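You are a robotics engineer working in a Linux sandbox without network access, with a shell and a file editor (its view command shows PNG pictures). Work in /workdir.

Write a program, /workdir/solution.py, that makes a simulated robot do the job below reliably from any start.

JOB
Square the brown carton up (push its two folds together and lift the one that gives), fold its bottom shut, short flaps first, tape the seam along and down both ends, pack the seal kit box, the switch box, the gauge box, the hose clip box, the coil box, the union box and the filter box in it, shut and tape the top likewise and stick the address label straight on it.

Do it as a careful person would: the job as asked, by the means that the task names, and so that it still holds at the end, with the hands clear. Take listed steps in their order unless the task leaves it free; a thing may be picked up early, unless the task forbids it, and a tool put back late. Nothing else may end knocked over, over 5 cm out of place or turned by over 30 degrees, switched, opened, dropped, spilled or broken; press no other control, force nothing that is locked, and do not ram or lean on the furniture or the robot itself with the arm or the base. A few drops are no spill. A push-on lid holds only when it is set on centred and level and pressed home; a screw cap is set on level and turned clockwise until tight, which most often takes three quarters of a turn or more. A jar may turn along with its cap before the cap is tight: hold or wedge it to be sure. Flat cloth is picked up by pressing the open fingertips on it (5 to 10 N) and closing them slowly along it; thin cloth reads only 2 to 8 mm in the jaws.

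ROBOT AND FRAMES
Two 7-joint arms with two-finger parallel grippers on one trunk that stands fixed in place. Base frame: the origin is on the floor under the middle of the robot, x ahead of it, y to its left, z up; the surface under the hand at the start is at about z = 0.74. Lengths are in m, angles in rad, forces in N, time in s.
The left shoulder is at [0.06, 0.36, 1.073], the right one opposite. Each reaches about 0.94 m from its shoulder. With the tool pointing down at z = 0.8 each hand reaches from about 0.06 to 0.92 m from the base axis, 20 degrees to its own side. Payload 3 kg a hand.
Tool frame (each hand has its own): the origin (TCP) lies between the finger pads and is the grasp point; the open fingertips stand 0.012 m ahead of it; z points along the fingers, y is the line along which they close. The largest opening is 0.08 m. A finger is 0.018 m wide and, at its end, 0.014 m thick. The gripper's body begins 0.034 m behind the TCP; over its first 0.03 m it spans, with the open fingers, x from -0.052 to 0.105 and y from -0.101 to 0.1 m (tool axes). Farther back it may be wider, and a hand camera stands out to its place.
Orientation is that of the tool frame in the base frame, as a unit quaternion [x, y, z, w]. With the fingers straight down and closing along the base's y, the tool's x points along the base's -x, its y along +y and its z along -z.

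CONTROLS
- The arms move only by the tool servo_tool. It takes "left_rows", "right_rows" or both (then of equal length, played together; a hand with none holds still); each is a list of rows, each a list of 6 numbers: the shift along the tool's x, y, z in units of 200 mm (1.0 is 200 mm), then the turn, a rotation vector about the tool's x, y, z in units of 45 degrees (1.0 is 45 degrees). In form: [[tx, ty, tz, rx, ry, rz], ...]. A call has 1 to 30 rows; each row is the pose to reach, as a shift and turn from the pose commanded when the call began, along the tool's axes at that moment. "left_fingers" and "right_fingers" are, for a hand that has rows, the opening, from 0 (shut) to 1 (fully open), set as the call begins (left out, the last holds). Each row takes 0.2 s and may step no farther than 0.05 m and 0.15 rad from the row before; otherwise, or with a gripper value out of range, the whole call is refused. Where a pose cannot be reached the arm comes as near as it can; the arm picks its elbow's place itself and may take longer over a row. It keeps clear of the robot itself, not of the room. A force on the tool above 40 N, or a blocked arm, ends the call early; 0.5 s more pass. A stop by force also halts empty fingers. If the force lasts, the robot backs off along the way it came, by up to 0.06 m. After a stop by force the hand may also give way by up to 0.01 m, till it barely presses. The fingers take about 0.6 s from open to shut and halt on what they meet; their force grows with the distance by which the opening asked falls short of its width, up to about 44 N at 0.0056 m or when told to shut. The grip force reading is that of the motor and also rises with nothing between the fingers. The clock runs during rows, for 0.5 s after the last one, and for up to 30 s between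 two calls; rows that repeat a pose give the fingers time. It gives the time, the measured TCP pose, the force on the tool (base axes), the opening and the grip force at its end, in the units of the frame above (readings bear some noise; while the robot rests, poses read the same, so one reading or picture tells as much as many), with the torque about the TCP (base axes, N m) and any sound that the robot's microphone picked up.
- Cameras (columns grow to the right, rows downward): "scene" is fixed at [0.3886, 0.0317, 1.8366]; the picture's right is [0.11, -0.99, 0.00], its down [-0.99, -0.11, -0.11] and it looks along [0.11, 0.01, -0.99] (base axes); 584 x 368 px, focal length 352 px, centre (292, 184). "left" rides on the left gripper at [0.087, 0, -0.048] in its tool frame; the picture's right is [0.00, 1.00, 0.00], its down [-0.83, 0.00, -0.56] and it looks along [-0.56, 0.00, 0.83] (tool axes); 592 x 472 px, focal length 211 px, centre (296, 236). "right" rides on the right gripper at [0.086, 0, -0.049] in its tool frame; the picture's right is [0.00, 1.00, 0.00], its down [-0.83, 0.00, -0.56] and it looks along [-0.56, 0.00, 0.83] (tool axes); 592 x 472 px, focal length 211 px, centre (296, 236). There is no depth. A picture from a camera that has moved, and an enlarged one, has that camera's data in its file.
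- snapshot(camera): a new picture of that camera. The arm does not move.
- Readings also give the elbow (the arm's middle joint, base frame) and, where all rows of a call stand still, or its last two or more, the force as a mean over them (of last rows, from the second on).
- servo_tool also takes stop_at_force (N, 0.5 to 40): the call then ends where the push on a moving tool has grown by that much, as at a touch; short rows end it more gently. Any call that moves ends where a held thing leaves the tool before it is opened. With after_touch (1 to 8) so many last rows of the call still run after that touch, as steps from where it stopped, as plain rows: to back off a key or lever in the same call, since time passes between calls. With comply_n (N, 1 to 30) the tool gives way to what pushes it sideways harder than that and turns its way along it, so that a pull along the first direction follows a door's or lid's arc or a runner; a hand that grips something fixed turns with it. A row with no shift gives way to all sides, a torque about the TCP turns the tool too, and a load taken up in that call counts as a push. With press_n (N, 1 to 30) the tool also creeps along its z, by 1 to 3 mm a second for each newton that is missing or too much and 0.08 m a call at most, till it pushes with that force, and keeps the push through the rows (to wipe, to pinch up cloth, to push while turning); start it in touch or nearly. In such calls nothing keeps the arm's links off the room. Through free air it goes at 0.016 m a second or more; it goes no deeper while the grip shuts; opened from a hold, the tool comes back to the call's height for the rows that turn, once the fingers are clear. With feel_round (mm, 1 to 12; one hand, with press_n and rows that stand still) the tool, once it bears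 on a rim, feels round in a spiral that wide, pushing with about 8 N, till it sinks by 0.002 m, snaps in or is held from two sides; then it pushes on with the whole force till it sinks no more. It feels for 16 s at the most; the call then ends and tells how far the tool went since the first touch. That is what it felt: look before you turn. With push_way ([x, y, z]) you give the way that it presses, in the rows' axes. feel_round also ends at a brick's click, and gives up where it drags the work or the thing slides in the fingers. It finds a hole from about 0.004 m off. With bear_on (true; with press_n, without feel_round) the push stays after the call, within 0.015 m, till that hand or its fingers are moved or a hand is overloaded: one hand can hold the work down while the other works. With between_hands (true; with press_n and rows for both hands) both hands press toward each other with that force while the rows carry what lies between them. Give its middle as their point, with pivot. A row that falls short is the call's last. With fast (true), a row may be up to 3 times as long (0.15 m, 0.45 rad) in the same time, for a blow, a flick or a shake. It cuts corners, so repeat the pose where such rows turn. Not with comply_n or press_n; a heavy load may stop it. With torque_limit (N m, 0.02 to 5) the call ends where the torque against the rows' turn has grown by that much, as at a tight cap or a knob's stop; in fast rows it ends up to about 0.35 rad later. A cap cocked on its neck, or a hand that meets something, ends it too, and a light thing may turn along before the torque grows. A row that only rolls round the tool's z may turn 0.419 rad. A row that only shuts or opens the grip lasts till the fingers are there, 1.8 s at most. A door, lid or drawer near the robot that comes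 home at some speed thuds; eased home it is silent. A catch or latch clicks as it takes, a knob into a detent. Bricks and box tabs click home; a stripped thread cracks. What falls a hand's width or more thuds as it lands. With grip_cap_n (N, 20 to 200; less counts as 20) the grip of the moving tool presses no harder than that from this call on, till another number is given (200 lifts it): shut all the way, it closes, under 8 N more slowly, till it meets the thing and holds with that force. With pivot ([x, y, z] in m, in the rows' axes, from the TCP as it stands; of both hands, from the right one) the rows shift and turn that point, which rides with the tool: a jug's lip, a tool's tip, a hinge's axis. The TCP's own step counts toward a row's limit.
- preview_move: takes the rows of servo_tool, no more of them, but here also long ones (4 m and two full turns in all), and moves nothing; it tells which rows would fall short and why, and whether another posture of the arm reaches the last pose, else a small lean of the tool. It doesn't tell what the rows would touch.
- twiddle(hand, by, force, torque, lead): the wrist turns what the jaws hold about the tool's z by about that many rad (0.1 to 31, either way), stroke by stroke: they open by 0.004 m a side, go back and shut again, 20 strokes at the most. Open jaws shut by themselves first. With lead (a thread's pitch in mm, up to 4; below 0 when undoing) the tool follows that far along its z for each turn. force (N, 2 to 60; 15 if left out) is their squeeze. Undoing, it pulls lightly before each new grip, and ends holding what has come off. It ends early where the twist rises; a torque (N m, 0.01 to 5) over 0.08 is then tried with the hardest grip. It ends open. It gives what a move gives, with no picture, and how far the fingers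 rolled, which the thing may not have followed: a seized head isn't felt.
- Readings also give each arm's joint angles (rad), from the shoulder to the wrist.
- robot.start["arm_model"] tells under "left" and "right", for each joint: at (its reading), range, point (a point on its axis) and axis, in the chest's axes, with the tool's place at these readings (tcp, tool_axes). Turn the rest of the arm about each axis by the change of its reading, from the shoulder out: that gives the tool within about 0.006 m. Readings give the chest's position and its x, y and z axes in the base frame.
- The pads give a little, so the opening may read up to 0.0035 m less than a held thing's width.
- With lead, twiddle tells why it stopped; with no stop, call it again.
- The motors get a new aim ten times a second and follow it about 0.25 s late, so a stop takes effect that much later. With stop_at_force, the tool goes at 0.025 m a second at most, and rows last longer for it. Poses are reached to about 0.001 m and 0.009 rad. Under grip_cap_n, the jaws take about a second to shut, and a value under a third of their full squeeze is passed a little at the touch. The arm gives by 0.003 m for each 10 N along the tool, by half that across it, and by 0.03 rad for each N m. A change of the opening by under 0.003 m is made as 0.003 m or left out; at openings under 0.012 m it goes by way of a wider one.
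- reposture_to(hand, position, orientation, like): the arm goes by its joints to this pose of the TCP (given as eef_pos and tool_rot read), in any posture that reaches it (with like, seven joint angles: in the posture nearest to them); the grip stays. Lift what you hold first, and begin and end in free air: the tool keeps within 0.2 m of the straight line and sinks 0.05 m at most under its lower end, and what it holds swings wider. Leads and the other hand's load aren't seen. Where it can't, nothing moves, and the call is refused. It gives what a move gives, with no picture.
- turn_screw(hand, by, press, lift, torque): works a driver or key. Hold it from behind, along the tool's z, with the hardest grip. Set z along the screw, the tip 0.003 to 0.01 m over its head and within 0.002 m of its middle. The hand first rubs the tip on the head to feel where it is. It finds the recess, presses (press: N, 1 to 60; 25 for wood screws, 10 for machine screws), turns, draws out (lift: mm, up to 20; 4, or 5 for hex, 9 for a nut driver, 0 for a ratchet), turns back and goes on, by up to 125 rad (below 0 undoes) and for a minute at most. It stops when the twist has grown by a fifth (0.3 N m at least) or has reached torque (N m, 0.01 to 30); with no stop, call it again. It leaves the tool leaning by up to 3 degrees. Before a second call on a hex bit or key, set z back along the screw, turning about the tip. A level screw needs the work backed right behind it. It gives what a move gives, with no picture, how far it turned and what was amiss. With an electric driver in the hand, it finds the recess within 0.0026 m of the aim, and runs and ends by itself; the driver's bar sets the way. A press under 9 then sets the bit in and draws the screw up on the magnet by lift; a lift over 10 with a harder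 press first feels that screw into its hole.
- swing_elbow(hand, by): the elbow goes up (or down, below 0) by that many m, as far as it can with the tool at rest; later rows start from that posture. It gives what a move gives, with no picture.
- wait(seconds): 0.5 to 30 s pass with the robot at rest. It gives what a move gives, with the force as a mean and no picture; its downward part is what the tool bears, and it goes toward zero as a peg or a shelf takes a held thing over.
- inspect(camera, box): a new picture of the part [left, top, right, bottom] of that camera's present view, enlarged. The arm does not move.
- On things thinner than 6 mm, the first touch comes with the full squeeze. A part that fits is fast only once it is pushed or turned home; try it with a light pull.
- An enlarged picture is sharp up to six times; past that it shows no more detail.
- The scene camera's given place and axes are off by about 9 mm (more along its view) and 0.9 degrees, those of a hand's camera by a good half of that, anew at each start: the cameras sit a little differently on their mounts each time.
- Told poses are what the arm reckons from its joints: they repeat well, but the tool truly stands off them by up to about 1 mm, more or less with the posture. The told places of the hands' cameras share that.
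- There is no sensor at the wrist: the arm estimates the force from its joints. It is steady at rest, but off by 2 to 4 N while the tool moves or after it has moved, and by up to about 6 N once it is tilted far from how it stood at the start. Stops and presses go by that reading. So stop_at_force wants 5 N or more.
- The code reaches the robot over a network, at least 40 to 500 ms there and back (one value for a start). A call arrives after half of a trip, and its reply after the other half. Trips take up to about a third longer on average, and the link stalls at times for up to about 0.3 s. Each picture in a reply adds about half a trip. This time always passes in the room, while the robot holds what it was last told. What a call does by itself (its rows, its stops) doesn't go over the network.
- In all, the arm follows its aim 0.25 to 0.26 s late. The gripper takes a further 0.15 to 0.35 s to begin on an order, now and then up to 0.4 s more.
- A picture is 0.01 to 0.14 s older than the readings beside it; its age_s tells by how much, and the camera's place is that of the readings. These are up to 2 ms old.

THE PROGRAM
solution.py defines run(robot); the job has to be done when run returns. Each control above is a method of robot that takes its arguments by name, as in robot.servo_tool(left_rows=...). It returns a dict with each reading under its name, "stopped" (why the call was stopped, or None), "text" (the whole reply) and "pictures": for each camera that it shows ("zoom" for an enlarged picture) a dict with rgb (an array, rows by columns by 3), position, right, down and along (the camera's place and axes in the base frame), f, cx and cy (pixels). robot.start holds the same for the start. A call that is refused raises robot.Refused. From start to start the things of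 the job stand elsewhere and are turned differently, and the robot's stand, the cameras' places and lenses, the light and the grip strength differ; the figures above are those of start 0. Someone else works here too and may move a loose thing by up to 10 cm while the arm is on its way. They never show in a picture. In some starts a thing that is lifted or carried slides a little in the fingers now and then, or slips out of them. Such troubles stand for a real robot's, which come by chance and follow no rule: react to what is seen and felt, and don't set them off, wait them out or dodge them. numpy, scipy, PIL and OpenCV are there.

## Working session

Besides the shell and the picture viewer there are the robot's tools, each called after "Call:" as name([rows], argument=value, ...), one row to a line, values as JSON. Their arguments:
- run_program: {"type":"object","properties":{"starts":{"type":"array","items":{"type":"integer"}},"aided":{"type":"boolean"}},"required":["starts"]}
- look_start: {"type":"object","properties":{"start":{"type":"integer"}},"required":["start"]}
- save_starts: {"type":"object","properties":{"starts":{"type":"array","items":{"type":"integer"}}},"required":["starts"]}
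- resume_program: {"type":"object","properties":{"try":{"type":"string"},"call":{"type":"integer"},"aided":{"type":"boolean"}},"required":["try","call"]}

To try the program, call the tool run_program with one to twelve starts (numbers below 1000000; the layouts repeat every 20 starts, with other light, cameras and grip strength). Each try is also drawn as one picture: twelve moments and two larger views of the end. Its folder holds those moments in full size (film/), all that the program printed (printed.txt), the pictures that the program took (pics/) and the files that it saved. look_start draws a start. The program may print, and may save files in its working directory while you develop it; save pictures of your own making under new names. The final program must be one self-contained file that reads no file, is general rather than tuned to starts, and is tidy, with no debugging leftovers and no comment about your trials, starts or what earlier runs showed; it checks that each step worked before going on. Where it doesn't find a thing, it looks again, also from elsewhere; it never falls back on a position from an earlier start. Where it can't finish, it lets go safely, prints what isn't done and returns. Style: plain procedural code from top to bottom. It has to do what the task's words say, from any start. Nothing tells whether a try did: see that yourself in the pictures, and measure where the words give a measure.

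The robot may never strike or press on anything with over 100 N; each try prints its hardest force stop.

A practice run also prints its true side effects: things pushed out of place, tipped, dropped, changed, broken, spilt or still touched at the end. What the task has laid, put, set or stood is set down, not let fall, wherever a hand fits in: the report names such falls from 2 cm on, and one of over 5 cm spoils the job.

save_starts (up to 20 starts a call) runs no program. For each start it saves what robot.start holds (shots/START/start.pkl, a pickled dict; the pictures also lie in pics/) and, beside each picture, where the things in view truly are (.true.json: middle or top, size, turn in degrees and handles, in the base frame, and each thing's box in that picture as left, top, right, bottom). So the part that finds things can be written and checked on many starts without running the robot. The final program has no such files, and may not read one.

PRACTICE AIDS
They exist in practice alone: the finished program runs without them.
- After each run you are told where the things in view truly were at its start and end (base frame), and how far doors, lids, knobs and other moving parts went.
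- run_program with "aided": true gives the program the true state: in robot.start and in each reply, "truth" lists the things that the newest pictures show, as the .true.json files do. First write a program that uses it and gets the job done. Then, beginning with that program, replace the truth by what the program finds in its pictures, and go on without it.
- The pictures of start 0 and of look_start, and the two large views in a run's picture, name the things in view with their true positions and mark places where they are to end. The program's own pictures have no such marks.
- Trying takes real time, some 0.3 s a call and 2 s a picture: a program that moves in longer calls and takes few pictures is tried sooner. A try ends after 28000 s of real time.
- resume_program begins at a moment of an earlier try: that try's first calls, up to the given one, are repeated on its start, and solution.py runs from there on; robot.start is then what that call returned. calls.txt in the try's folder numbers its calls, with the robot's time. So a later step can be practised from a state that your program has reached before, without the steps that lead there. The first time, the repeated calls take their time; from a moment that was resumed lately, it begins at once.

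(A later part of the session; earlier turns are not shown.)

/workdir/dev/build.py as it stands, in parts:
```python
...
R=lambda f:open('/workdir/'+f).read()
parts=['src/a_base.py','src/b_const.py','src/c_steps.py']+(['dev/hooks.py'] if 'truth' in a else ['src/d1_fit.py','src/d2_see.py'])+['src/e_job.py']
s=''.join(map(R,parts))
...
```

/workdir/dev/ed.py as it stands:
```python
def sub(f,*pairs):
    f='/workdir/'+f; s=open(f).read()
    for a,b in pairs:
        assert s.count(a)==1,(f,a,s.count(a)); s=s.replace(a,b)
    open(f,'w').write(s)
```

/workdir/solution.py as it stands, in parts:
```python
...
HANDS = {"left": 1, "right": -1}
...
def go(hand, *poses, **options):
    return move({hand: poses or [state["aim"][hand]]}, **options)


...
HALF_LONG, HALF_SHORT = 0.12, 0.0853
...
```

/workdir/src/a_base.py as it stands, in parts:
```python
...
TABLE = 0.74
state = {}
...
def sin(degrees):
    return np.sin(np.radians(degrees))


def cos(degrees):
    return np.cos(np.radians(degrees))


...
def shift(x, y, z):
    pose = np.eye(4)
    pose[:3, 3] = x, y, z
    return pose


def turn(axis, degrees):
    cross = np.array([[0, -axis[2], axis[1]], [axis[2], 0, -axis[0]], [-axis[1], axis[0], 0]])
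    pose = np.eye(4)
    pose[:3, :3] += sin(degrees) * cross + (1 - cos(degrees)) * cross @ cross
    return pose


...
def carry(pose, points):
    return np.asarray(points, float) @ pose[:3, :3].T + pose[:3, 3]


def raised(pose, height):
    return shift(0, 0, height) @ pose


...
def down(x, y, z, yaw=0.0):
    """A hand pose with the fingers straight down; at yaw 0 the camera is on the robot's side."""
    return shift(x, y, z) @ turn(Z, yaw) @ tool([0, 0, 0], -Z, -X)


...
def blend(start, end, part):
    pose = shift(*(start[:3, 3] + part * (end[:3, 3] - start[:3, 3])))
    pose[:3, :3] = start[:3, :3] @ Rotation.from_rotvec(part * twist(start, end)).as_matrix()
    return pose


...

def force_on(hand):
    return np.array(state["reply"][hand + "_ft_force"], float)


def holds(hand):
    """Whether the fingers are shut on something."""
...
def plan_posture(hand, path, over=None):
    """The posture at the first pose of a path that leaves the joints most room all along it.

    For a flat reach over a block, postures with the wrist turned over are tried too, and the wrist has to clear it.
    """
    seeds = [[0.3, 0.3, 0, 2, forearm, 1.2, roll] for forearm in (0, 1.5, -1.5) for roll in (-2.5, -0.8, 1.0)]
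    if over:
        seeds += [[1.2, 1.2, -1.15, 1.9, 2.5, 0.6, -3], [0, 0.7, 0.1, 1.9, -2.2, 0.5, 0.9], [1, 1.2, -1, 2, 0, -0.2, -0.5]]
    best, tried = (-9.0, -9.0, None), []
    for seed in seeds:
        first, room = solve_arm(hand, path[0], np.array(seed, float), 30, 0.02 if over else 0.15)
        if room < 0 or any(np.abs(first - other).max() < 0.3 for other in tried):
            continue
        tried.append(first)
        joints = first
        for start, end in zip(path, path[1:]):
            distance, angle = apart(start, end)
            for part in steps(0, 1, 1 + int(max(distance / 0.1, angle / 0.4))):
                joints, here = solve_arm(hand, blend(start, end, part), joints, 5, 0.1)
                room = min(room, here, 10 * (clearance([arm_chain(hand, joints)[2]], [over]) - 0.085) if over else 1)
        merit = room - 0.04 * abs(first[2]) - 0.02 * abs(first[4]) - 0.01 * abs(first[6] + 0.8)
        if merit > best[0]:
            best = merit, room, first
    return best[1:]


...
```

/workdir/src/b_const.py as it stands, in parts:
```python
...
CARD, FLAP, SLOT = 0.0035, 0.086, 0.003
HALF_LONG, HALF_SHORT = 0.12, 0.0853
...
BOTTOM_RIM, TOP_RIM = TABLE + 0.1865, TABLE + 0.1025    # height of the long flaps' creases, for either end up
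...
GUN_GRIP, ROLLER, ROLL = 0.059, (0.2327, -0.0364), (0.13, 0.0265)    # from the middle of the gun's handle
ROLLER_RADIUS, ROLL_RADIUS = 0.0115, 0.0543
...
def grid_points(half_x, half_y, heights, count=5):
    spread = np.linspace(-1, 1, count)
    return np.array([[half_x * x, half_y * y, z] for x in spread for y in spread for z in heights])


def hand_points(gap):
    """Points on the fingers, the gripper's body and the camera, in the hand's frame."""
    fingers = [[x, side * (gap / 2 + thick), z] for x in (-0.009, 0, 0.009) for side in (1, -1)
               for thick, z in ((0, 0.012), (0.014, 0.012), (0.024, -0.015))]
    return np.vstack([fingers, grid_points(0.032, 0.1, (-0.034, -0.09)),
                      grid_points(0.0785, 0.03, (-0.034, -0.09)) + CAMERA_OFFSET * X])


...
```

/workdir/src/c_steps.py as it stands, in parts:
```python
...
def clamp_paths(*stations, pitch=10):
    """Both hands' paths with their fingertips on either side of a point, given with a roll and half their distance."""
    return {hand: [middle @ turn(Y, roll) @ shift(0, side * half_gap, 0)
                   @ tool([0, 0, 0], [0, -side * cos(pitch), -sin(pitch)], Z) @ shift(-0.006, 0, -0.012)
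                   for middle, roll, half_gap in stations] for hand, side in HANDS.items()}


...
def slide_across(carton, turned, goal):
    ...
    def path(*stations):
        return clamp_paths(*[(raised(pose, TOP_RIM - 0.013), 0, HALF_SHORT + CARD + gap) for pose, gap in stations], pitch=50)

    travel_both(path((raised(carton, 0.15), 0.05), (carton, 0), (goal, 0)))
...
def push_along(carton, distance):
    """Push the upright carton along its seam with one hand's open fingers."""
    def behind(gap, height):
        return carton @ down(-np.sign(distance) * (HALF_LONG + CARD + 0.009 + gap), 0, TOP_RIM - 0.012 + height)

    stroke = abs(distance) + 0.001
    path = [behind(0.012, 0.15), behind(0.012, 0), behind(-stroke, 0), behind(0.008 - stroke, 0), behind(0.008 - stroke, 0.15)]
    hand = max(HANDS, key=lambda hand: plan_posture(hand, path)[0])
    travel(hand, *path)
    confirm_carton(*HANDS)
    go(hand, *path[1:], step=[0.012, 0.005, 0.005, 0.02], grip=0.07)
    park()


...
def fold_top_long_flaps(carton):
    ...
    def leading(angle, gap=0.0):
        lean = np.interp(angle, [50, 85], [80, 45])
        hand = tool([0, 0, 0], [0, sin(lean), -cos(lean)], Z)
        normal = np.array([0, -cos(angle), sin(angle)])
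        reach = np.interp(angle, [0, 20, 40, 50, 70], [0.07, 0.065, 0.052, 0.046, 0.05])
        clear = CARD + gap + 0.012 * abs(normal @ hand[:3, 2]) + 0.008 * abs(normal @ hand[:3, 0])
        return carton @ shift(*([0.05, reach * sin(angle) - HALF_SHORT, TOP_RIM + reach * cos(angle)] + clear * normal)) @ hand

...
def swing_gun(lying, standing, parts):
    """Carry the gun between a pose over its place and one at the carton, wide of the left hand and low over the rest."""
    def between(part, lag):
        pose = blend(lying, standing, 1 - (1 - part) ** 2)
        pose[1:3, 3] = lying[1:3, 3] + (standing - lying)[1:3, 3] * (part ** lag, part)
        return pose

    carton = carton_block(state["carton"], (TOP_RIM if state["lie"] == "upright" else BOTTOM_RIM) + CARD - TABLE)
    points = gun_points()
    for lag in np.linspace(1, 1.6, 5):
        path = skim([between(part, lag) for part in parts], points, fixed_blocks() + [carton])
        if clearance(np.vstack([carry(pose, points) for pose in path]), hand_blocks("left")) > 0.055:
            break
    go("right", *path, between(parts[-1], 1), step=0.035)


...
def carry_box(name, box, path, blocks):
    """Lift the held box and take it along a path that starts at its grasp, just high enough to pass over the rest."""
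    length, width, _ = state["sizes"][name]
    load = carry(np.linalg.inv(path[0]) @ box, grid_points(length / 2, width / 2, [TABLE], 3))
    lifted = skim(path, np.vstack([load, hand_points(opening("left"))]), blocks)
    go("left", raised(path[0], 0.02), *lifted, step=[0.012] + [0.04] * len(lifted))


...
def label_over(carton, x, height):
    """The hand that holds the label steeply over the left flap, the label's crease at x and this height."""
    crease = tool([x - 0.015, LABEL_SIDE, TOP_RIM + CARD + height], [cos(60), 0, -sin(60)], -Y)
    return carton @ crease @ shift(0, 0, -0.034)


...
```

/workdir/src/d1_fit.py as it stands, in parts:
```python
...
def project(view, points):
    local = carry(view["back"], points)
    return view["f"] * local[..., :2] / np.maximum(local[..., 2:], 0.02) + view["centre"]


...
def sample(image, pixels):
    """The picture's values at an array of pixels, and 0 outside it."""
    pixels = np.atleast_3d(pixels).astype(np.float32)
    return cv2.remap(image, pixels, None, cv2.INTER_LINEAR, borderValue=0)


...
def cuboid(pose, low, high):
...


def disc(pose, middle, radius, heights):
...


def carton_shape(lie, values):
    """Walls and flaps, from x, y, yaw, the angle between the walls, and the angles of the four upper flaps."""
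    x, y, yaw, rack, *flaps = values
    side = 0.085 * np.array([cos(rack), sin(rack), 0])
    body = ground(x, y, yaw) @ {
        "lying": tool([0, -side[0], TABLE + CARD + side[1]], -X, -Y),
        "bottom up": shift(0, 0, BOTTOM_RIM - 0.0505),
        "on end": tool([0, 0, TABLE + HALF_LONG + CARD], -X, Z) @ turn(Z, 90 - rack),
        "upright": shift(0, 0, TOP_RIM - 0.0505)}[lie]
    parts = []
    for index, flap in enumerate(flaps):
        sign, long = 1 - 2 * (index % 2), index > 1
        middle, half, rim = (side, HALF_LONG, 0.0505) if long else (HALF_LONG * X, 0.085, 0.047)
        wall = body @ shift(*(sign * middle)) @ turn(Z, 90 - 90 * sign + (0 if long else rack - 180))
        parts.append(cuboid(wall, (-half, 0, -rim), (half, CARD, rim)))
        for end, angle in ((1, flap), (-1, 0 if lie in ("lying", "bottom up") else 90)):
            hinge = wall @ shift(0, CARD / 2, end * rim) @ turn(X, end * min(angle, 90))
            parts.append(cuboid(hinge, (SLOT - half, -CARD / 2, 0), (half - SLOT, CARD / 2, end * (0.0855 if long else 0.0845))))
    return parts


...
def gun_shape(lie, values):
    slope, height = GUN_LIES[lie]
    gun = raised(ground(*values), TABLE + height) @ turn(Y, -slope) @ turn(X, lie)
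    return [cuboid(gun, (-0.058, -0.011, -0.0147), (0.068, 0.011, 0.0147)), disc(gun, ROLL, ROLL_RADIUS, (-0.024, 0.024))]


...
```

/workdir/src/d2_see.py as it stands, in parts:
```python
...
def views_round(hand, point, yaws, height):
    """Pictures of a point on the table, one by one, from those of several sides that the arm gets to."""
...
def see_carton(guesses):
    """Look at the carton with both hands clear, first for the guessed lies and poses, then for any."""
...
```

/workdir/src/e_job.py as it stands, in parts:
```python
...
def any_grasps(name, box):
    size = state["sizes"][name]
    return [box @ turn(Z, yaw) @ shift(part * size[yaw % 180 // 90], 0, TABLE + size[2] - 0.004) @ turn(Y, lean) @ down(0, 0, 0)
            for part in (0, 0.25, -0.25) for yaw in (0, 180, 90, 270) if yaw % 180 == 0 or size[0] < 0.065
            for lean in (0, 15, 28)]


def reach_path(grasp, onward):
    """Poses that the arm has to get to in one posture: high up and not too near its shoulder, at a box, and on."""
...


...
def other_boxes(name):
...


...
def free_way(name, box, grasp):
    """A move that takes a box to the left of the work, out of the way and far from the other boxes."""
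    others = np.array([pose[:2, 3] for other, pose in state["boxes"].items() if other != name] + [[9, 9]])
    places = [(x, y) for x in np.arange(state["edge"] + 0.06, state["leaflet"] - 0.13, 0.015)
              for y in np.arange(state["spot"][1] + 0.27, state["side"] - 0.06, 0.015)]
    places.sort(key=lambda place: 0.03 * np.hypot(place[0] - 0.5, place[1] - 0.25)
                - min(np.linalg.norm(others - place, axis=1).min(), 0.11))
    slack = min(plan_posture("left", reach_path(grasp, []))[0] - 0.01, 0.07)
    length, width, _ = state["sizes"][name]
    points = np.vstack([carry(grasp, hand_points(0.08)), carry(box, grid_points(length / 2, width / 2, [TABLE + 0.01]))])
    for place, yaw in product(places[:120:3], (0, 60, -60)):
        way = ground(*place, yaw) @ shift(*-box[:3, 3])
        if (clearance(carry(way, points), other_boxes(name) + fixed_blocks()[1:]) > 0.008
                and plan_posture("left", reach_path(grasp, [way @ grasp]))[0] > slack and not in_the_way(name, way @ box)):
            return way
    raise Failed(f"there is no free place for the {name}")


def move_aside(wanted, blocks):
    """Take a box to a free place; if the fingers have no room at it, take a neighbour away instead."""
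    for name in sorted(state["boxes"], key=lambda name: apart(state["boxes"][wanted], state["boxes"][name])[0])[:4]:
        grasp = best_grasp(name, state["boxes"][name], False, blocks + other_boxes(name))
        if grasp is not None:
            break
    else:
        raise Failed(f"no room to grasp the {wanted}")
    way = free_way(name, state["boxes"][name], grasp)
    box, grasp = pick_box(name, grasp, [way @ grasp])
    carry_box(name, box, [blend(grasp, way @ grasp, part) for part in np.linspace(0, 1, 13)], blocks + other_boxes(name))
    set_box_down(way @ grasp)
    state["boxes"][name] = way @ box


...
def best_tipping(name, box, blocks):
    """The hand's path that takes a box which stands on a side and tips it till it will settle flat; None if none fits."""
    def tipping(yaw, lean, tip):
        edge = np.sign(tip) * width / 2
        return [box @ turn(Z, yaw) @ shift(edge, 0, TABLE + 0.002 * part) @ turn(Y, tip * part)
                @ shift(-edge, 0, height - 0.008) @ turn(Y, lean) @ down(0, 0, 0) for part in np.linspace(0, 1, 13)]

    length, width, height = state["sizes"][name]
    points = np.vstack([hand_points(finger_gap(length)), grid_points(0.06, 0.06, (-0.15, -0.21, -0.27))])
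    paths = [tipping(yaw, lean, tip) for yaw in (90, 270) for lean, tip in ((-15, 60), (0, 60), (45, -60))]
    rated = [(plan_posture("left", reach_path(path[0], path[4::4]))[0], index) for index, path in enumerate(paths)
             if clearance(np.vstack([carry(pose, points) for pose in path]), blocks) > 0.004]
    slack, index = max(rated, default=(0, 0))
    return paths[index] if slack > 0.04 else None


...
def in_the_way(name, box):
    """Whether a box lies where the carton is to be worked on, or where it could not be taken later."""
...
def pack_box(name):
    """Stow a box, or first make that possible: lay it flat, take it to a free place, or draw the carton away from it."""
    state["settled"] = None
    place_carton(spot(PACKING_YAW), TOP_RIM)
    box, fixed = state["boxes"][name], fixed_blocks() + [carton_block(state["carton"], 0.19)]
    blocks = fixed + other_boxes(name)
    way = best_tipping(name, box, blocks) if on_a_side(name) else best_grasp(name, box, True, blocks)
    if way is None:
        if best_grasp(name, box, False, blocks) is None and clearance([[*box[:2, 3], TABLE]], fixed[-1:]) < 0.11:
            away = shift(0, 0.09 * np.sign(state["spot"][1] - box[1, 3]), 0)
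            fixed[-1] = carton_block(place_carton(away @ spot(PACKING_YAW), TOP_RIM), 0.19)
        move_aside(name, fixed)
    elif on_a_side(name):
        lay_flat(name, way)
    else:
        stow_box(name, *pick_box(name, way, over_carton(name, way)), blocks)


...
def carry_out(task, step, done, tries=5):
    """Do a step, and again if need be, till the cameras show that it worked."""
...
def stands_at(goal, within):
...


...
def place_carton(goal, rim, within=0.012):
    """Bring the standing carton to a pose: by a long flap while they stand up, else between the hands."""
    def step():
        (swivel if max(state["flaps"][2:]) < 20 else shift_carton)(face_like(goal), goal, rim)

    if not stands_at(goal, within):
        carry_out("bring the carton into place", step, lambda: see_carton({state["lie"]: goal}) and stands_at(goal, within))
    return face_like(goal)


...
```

```bash
cd /workdir && cp -r src /tmp/src_bak_112 && python3 - <<'E'
exec(open('dev/ed.py').read())
sub('src/a_base.py',
('''def force_on(hand):
    return np.array(state["reply"][hand + "_ft_force"], float)


''',''),
('''        seeds += [[1.2, 1.2, -1.15, 1.9, 2.5, 0.6, -3], [0, 0.7, 0.1, 1.9, -2.2, 0.5, 0.9], [1, 1.2, -1, 2, 0, -0.2, -0.5]]''',
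'''        seeds += [[1.2, 1.2, -1.15, 1.9, 2.5, 0.6, -3], [0, 0.7, 0.1, 1.9, -2.2, 0.5, 0.9],
                  [1, 1.2, -1, 2, 0, -0.2, -0.5]]'''))
sub('src/c_steps.py',
('''        return clamp_paths(*[(raised(pose, TOP_RIM - 0.013), 0, HALF_SHORT + CARD + gap) for pose, gap in stations], pitch=50)''',
'''        return clamp_paths(*[(raised(pose, TOP_RIM - 0.013), 0, HALF_SHORT + CARD + gap) for pose, gap in stations],
                           pitch=50)'''),
('''    path = [behind(0.012, 0.15), behind(0.012, 0), behind(-stroke, 0), behind(0.008 - stroke, 0), behind(0.008 - stroke, 0.15)]''',
'''    path = [behind(0.012, 0.15), behind(0.012, 0), behind(-stroke, 0),
            behind(0.008 - stroke, 0), behind(0.008 - stroke, 0.15)]'''),
('''        return carton @ shift(*([0.05, reach * sin(angle) - HALF_SHORT, TOP_RIM + reach * cos(angle)] + clear * normal)) @ hand''',
'''        point = [0.05, reach * sin(angle) - HALF_SHORT, TOP_RIM + reach * cos(angle)] + clear * normal
        return carton @ shift(*point) @ hand'''),
('''Carry the gun between a pose over its place and one at the carton, wide of the left hand and low over the rest.''',
'''Carry the gun between a pose over its place and one at the carton: wide of the left hand, low over the rest.'''))
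sub('src/d1_fit.py',
('''            parts.append(cuboid(hinge, (SLOT - half, -CARD / 2, 0), (half - SLOT, CARD / 2, end * (0.0855 if long else 0.0845))))''',
'''            depth = 0.0855 if long else 0.0845
            parts.append(cuboid(hinge, (SLOT - half, -CARD / 2, 0), (half - SLOT, CARD / 2, end * depth)))'''),
('''    return [cuboid(gun, (-0.058, -0.011, -0.0147), (0.068, 0.011, 0.0147)), disc(gun, ROLL, ROLL_RADIUS, (-0.024, 0.024))]''',
'''    return [cuboid(gun, (-0.058, -0.011, -0.0147), (0.068, 0.011, 0.0147)),
            disc(gun, ROLL, ROLL_RADIUS, (-0.024, 0.024))]'''))
sub('src/e_job.py',
('''    return [box @ turn(Z, yaw) @ shift(part * size[yaw % 180 // 90], 0, TABLE + size[2] - 0.004) @ turn(Y, lean) @ down(0, 0, 0)
''','''    return [box @ turn(Z, yaw) @ shift(part * size[yaw % 180 // 90], 0, TABLE + size[2] - 0.004)
            @ turn(Y, lean) @ down(0, 0, 0)
'''),
('''    points = np.vstack([carry(grasp, hand_points(0.08)), carry(box, grid_points(length / 2, width / 2, [TABLE + 0.01]))])''',
'''    points = np.vstack([carry(grasp, hand_points(0.08)),
                        carry(box, grid_points(length / 2, width / 2, [TABLE + 0.01]))])'''),
('''                and plan_posture("left", reach_path(grasp, [way @ grasp]))[0] > slack and not in_the_way(name, way @ box)):''',
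'''                and plan_posture("left", reach_path(grasp, [way @ grasp]))[0] > slack
                and not in_the_way(name, way @ box)):'''),
('''    carry_box(name, box, [blend(grasp, way @ grasp, part) for part in np.linspace(0, 1, 13)], blocks + other_boxes(name))''',
'''    path = [blend(grasp, way @ grasp, part) for part in np.linspace(0, 1, 13)]
    carry_box(name, box, path, blocks + other_boxes(name))'''),
('''The hand's path that takes a box which stands on a side and tips it till it will settle flat; None if none fits.''',
'''The hand's path that takes a box standing on a side and tips it till it will settle flat; None if none fits.'''),
('''Stow a box, or first make that possible: lay it flat, take it to a free place, or draw the carton away from it.''',
'''Stow a box, or first make that possible: lay it flat, take it to a free place, or draw the carton away.'''),
('''        carry_out("bring the carton into place", step, lambda: see_carton({state["lie"]: goal}) and stands_at(goal, within))''',
'''        carry_out("bring the carton into place", step,
                  lambda: see_carton({state["lie"]: goal}) and stands_at(goal, within))'''))
E
grep -n "depth" src/d1_fit.py | head; sed -n 533,541p src/c_steps.py; sed -n 140,153p src/d2_see.py; sed -n 306,325p src/d2_see.py
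cat >> dev/log.py <<'E'

def force_on(hand):
    return np.array(state["reply"][hand + "_ft_force"], float)
E
```

```text
79:def blobs(view, colours, height, depth):
81:    region = cuboid(np.eye(4), (state["edge"] - 0.03, -0.85, height), (depth, state["side"] + 0.03, height))
222:            depth = 0.0855 if long else 0.0845
223:            parts.append(cuboid(hinge, (SLOT - half, -CARD / 2, 0), (half - SLOT, CARD / 2, end * depth)))
    go("right", label_over(carton, 0.045, 0.1), step=0.025)
    go("right", *[label_over(carton, 0.076 - 0.076 * cos(angle), 0.076 * sin(angle) + 0.002)
                  for angle in steps(70, 0, 18)], step=0.02)
    go("left", pinning(0.018), step=0.006)
    set_grip("left", 0.08)
    go("left", pinning(-0.006), pinning(-0.006), step=0.003)
    set_grip("right", 0.03)
    go("right", label_over(carton, -0.015, -0.004), label_over(carton, -0.045, -0.004), label_over(carton, -0.055, 0.03),
       label_over(carton, -0.055, 0.15), step=[0.004, 0.004, 0.006, 0.03])


def see_boxes():
    """Find the boxes that are not packed yet, looking from more sides for any that the first pictures miss."""
    field = state["leaflet"] - 0.18, state["side"] - 0.33
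    first = [overview("left"), *views_round("left", field, (-90,), 0.36)]
    for name in state["boxes"]:
        box = find_box(name, first)
        state["boxes"][name] = box if box is not None else seek(
            name, lambda views: find_box(name, views), first, views_round("left", field, (-30, -150, 30), 0.36),
            map(overview, HANDS), views_round("right", (state["edge"] + 0.25, -0.35), (0, 70), 0.36), map(overview, ["right"]))


def confirm_box(name):

def see_tape(rim):
    """Whether tape, richer in colour than the card beside it, lies along the seam and down both ends."""
    carton, top = state["carton"], rim + CARD
    views = [look(hand) for hand in HANDS]
    views += islice(views_round("left", carry(carton, [0.12, 0, 0])[:2], (-115, -100), top - TABLE + 0.17), 1)
    park()
    strips = [(Z, [[x, y, top] for x in np.linspace(-0.105, 0.105, 15)]) for y in (-0.007, 0.007)]
    strips += [(end * X, [[end * (HALF_LONG + CARD), 0, top - z] for z in np.linspace(0.012, 0.032, 6)]) for end in (1, -1)]
    for normal, points in strips:
        richer = np.zeros(len(points))
        for view in views:
            facing = unit(carry(np.linalg.inv(view["back"] @ carton), [0, 0, 0]) - points[0]) @ normal
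            left, middle, right = (sample(view["hsv"][..., 1] * view["free"],
                                          project(view, carry(carton, np.add(points, y * Y)))[None])[0] for y in (0.055, 0, -0.055))
            if facing > 0.15:
                richer = np.maximum(richer, middle - np.maximum(np.maximum(left, right), 0.38))
        if (richer > 0.05).mean() < 0.8:
            return False
    return True
```

```bash
cd /workdir && python3 - <<'E'
exec(open('dev/ed.py').read())
sub('src/c_steps.py',
('''    go("right", label_over(carton, -0.015, -0.004), label_over(carton, -0.045, -0.004), label_over(carton, -0.055, 0.03),
       label_over(carton, -0.055, 0.15), step=[0.004, 0.004, 0.006, 0.03])''',
'''    go("right", label_over(carton, -0.015, -0.004), label_over(carton, -0.045, -0.004),
       label_over(carton, -0.055, 0.03), label_over(carton, -0.055, 0.15), step=[0.004, 0.004, 0.006, 0.03])'''))
sub('src/d2_see.py',
('''            map(overview, HANDS), views_round("right", (state["edge"] + 0.25, -0.35), (0, 70), 0.36), map(overview, ["right"]))''',
'''            map(overview, HANDS), views_round("right", (state["edge"] + 0.25, -0.35), (0, 70), 0.36),
            map(overview, ["right"]))'''),
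('''    strips += [(end * X, [[end * (HALF_LONG + CARD), 0, top - z] for z in np.linspace(0.012, 0.032, 6)]) for end in (1, -1)]''',
'''    strips += [(end * X, [[end * (HALF_LONG + CARD), 0, top - z] for z in np.linspace(0.012, 0.032, 6)])
               for end in (1, -1)]'''),
('''            left, middle, right = (sample(view["hsv"][..., 1] * view["free"],
                                          project(view, carry(carton, np.add(points, y * Y)))[None])[0] for y in (0.055, 0, -0.055))''',
'''            left, middle, right = (sample(view["hsv"][..., 1] * view["free"],
                                          project(view, carry(carton, np.add(points, y * Y)))[None])[0]
                                   for y in (0.055, 0, -0.055))'''))
E
python3 dev/build.py final && awk 'length>120{print FILENAME": "FNR": "length}' solution.py; wc -l solution.py; python3 -m pyflakes solution.py 2>&1 | head; sed -n 205,238p src/d1_fit.py; sed -n 228,240p src/c_steps.py; cp solution.py dev/final_112.py
```

```text
1941 solution.py
python3.13: No module named pyflakes
def carton_shape(lie, values):
    """Walls and flaps, from x, y, yaw, the angle between the walls, and the angles of the four upper flaps."""
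    x, y, yaw, rack, *flaps = values
    side = 0.085 * np.array([cos(rack), sin(rack), 0])
    body = ground(x, y, yaw) @ {
        "lying": tool([0, -side[0], TABLE + CARD + side[1]], -X, -Y),
        "bottom up": shift(0, 0, BOTTOM_RIM - 0.0505),
        "on end": tool([0, 0, TABLE + HALF_LONG + CARD], -X, Z) @ turn(Z, 90 - rack),
        "upright": shift(0, 0, TOP_RIM - 0.0505)}[lie]
    parts = []
    for index, flap in enumerate(flaps):
        sign, long = 1 - 2 * (index % 2), index > 1
        middle, half, rim = (side, HALF_LONG, 0.0505) if long else (HALF_LONG * X, 0.085, 0.047)
        wall = body @ shift(*(sign * middle)) @ turn(Z, 90 - 90 * sign + (0 if long else rack - 180))
        parts.append(cuboid(wall, (-half, 0, -rim), (half, CARD, rim)))
        for end, angle in ((1, flap), (-1, 0 if lie in ("lying", "bottom up") else 90)):
            hinge = wall @ shift(0, CARD / 2, end * rim) @ turn(X, end * min(angle, 90))
            depth = 0.0855 if long else 0.0845
            parts.append(cuboid(hinge, (SLOT - half, -CARD / 2, 0), (half - SLOT, CARD / 2, end * depth)))
    return parts


def box_shape(size, values, floor=TABLE):
    half = np.array(size) / 2
    return [cuboid(raised(ground(*values), floor + half[2]), -half, half)]


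def gun_shape(lie, values):
    slope, height = GUN_LIES[lie]
    gun = raised(ground(*values), TABLE + height) @ turn(Y, -slope) @ turn(X, lie)
    return [cuboid(gun, (-0.058, -0.011, -0.0147), (0.068, 0.011, 0.0147)),
            disc(gun, ROLL, ROLL_RADIUS, (-0.024, 0.024))]


        hand = tool([0, -0.006, TOP_RIM + 0.0137 + height], [0, -sin(27), -cos(27)], -Y)
        return carton @ hand @ shift(0, 0, -back)

    def leading(angle, gap=0.0):
        lean = np.interp(angle, [50, 85], [80, 45])
        hand = tool([0, 0, 0], [0, sin(lean), -cos(lean)], Z)
        normal = np.array([0, -cos(angle), sin(angle)])
        reach = np.interp(angle, [0, 20, 40, 50, 70], [0.07, 0.065, 0.052, 0.046, 0.05])
        clear = CARD + gap + 0.012 * abs(normal @ hand[:3, 2]) + 0.008 * abs(normal @ hand[:3, 0])
        point = [0.05, reach * sin(angle) - HALF_SHORT, TOP_RIM + reach * cos(angle)] + clear * normal
        return carton @ shift(*point) @ hand

    def following(angle, gap=0.0):
```

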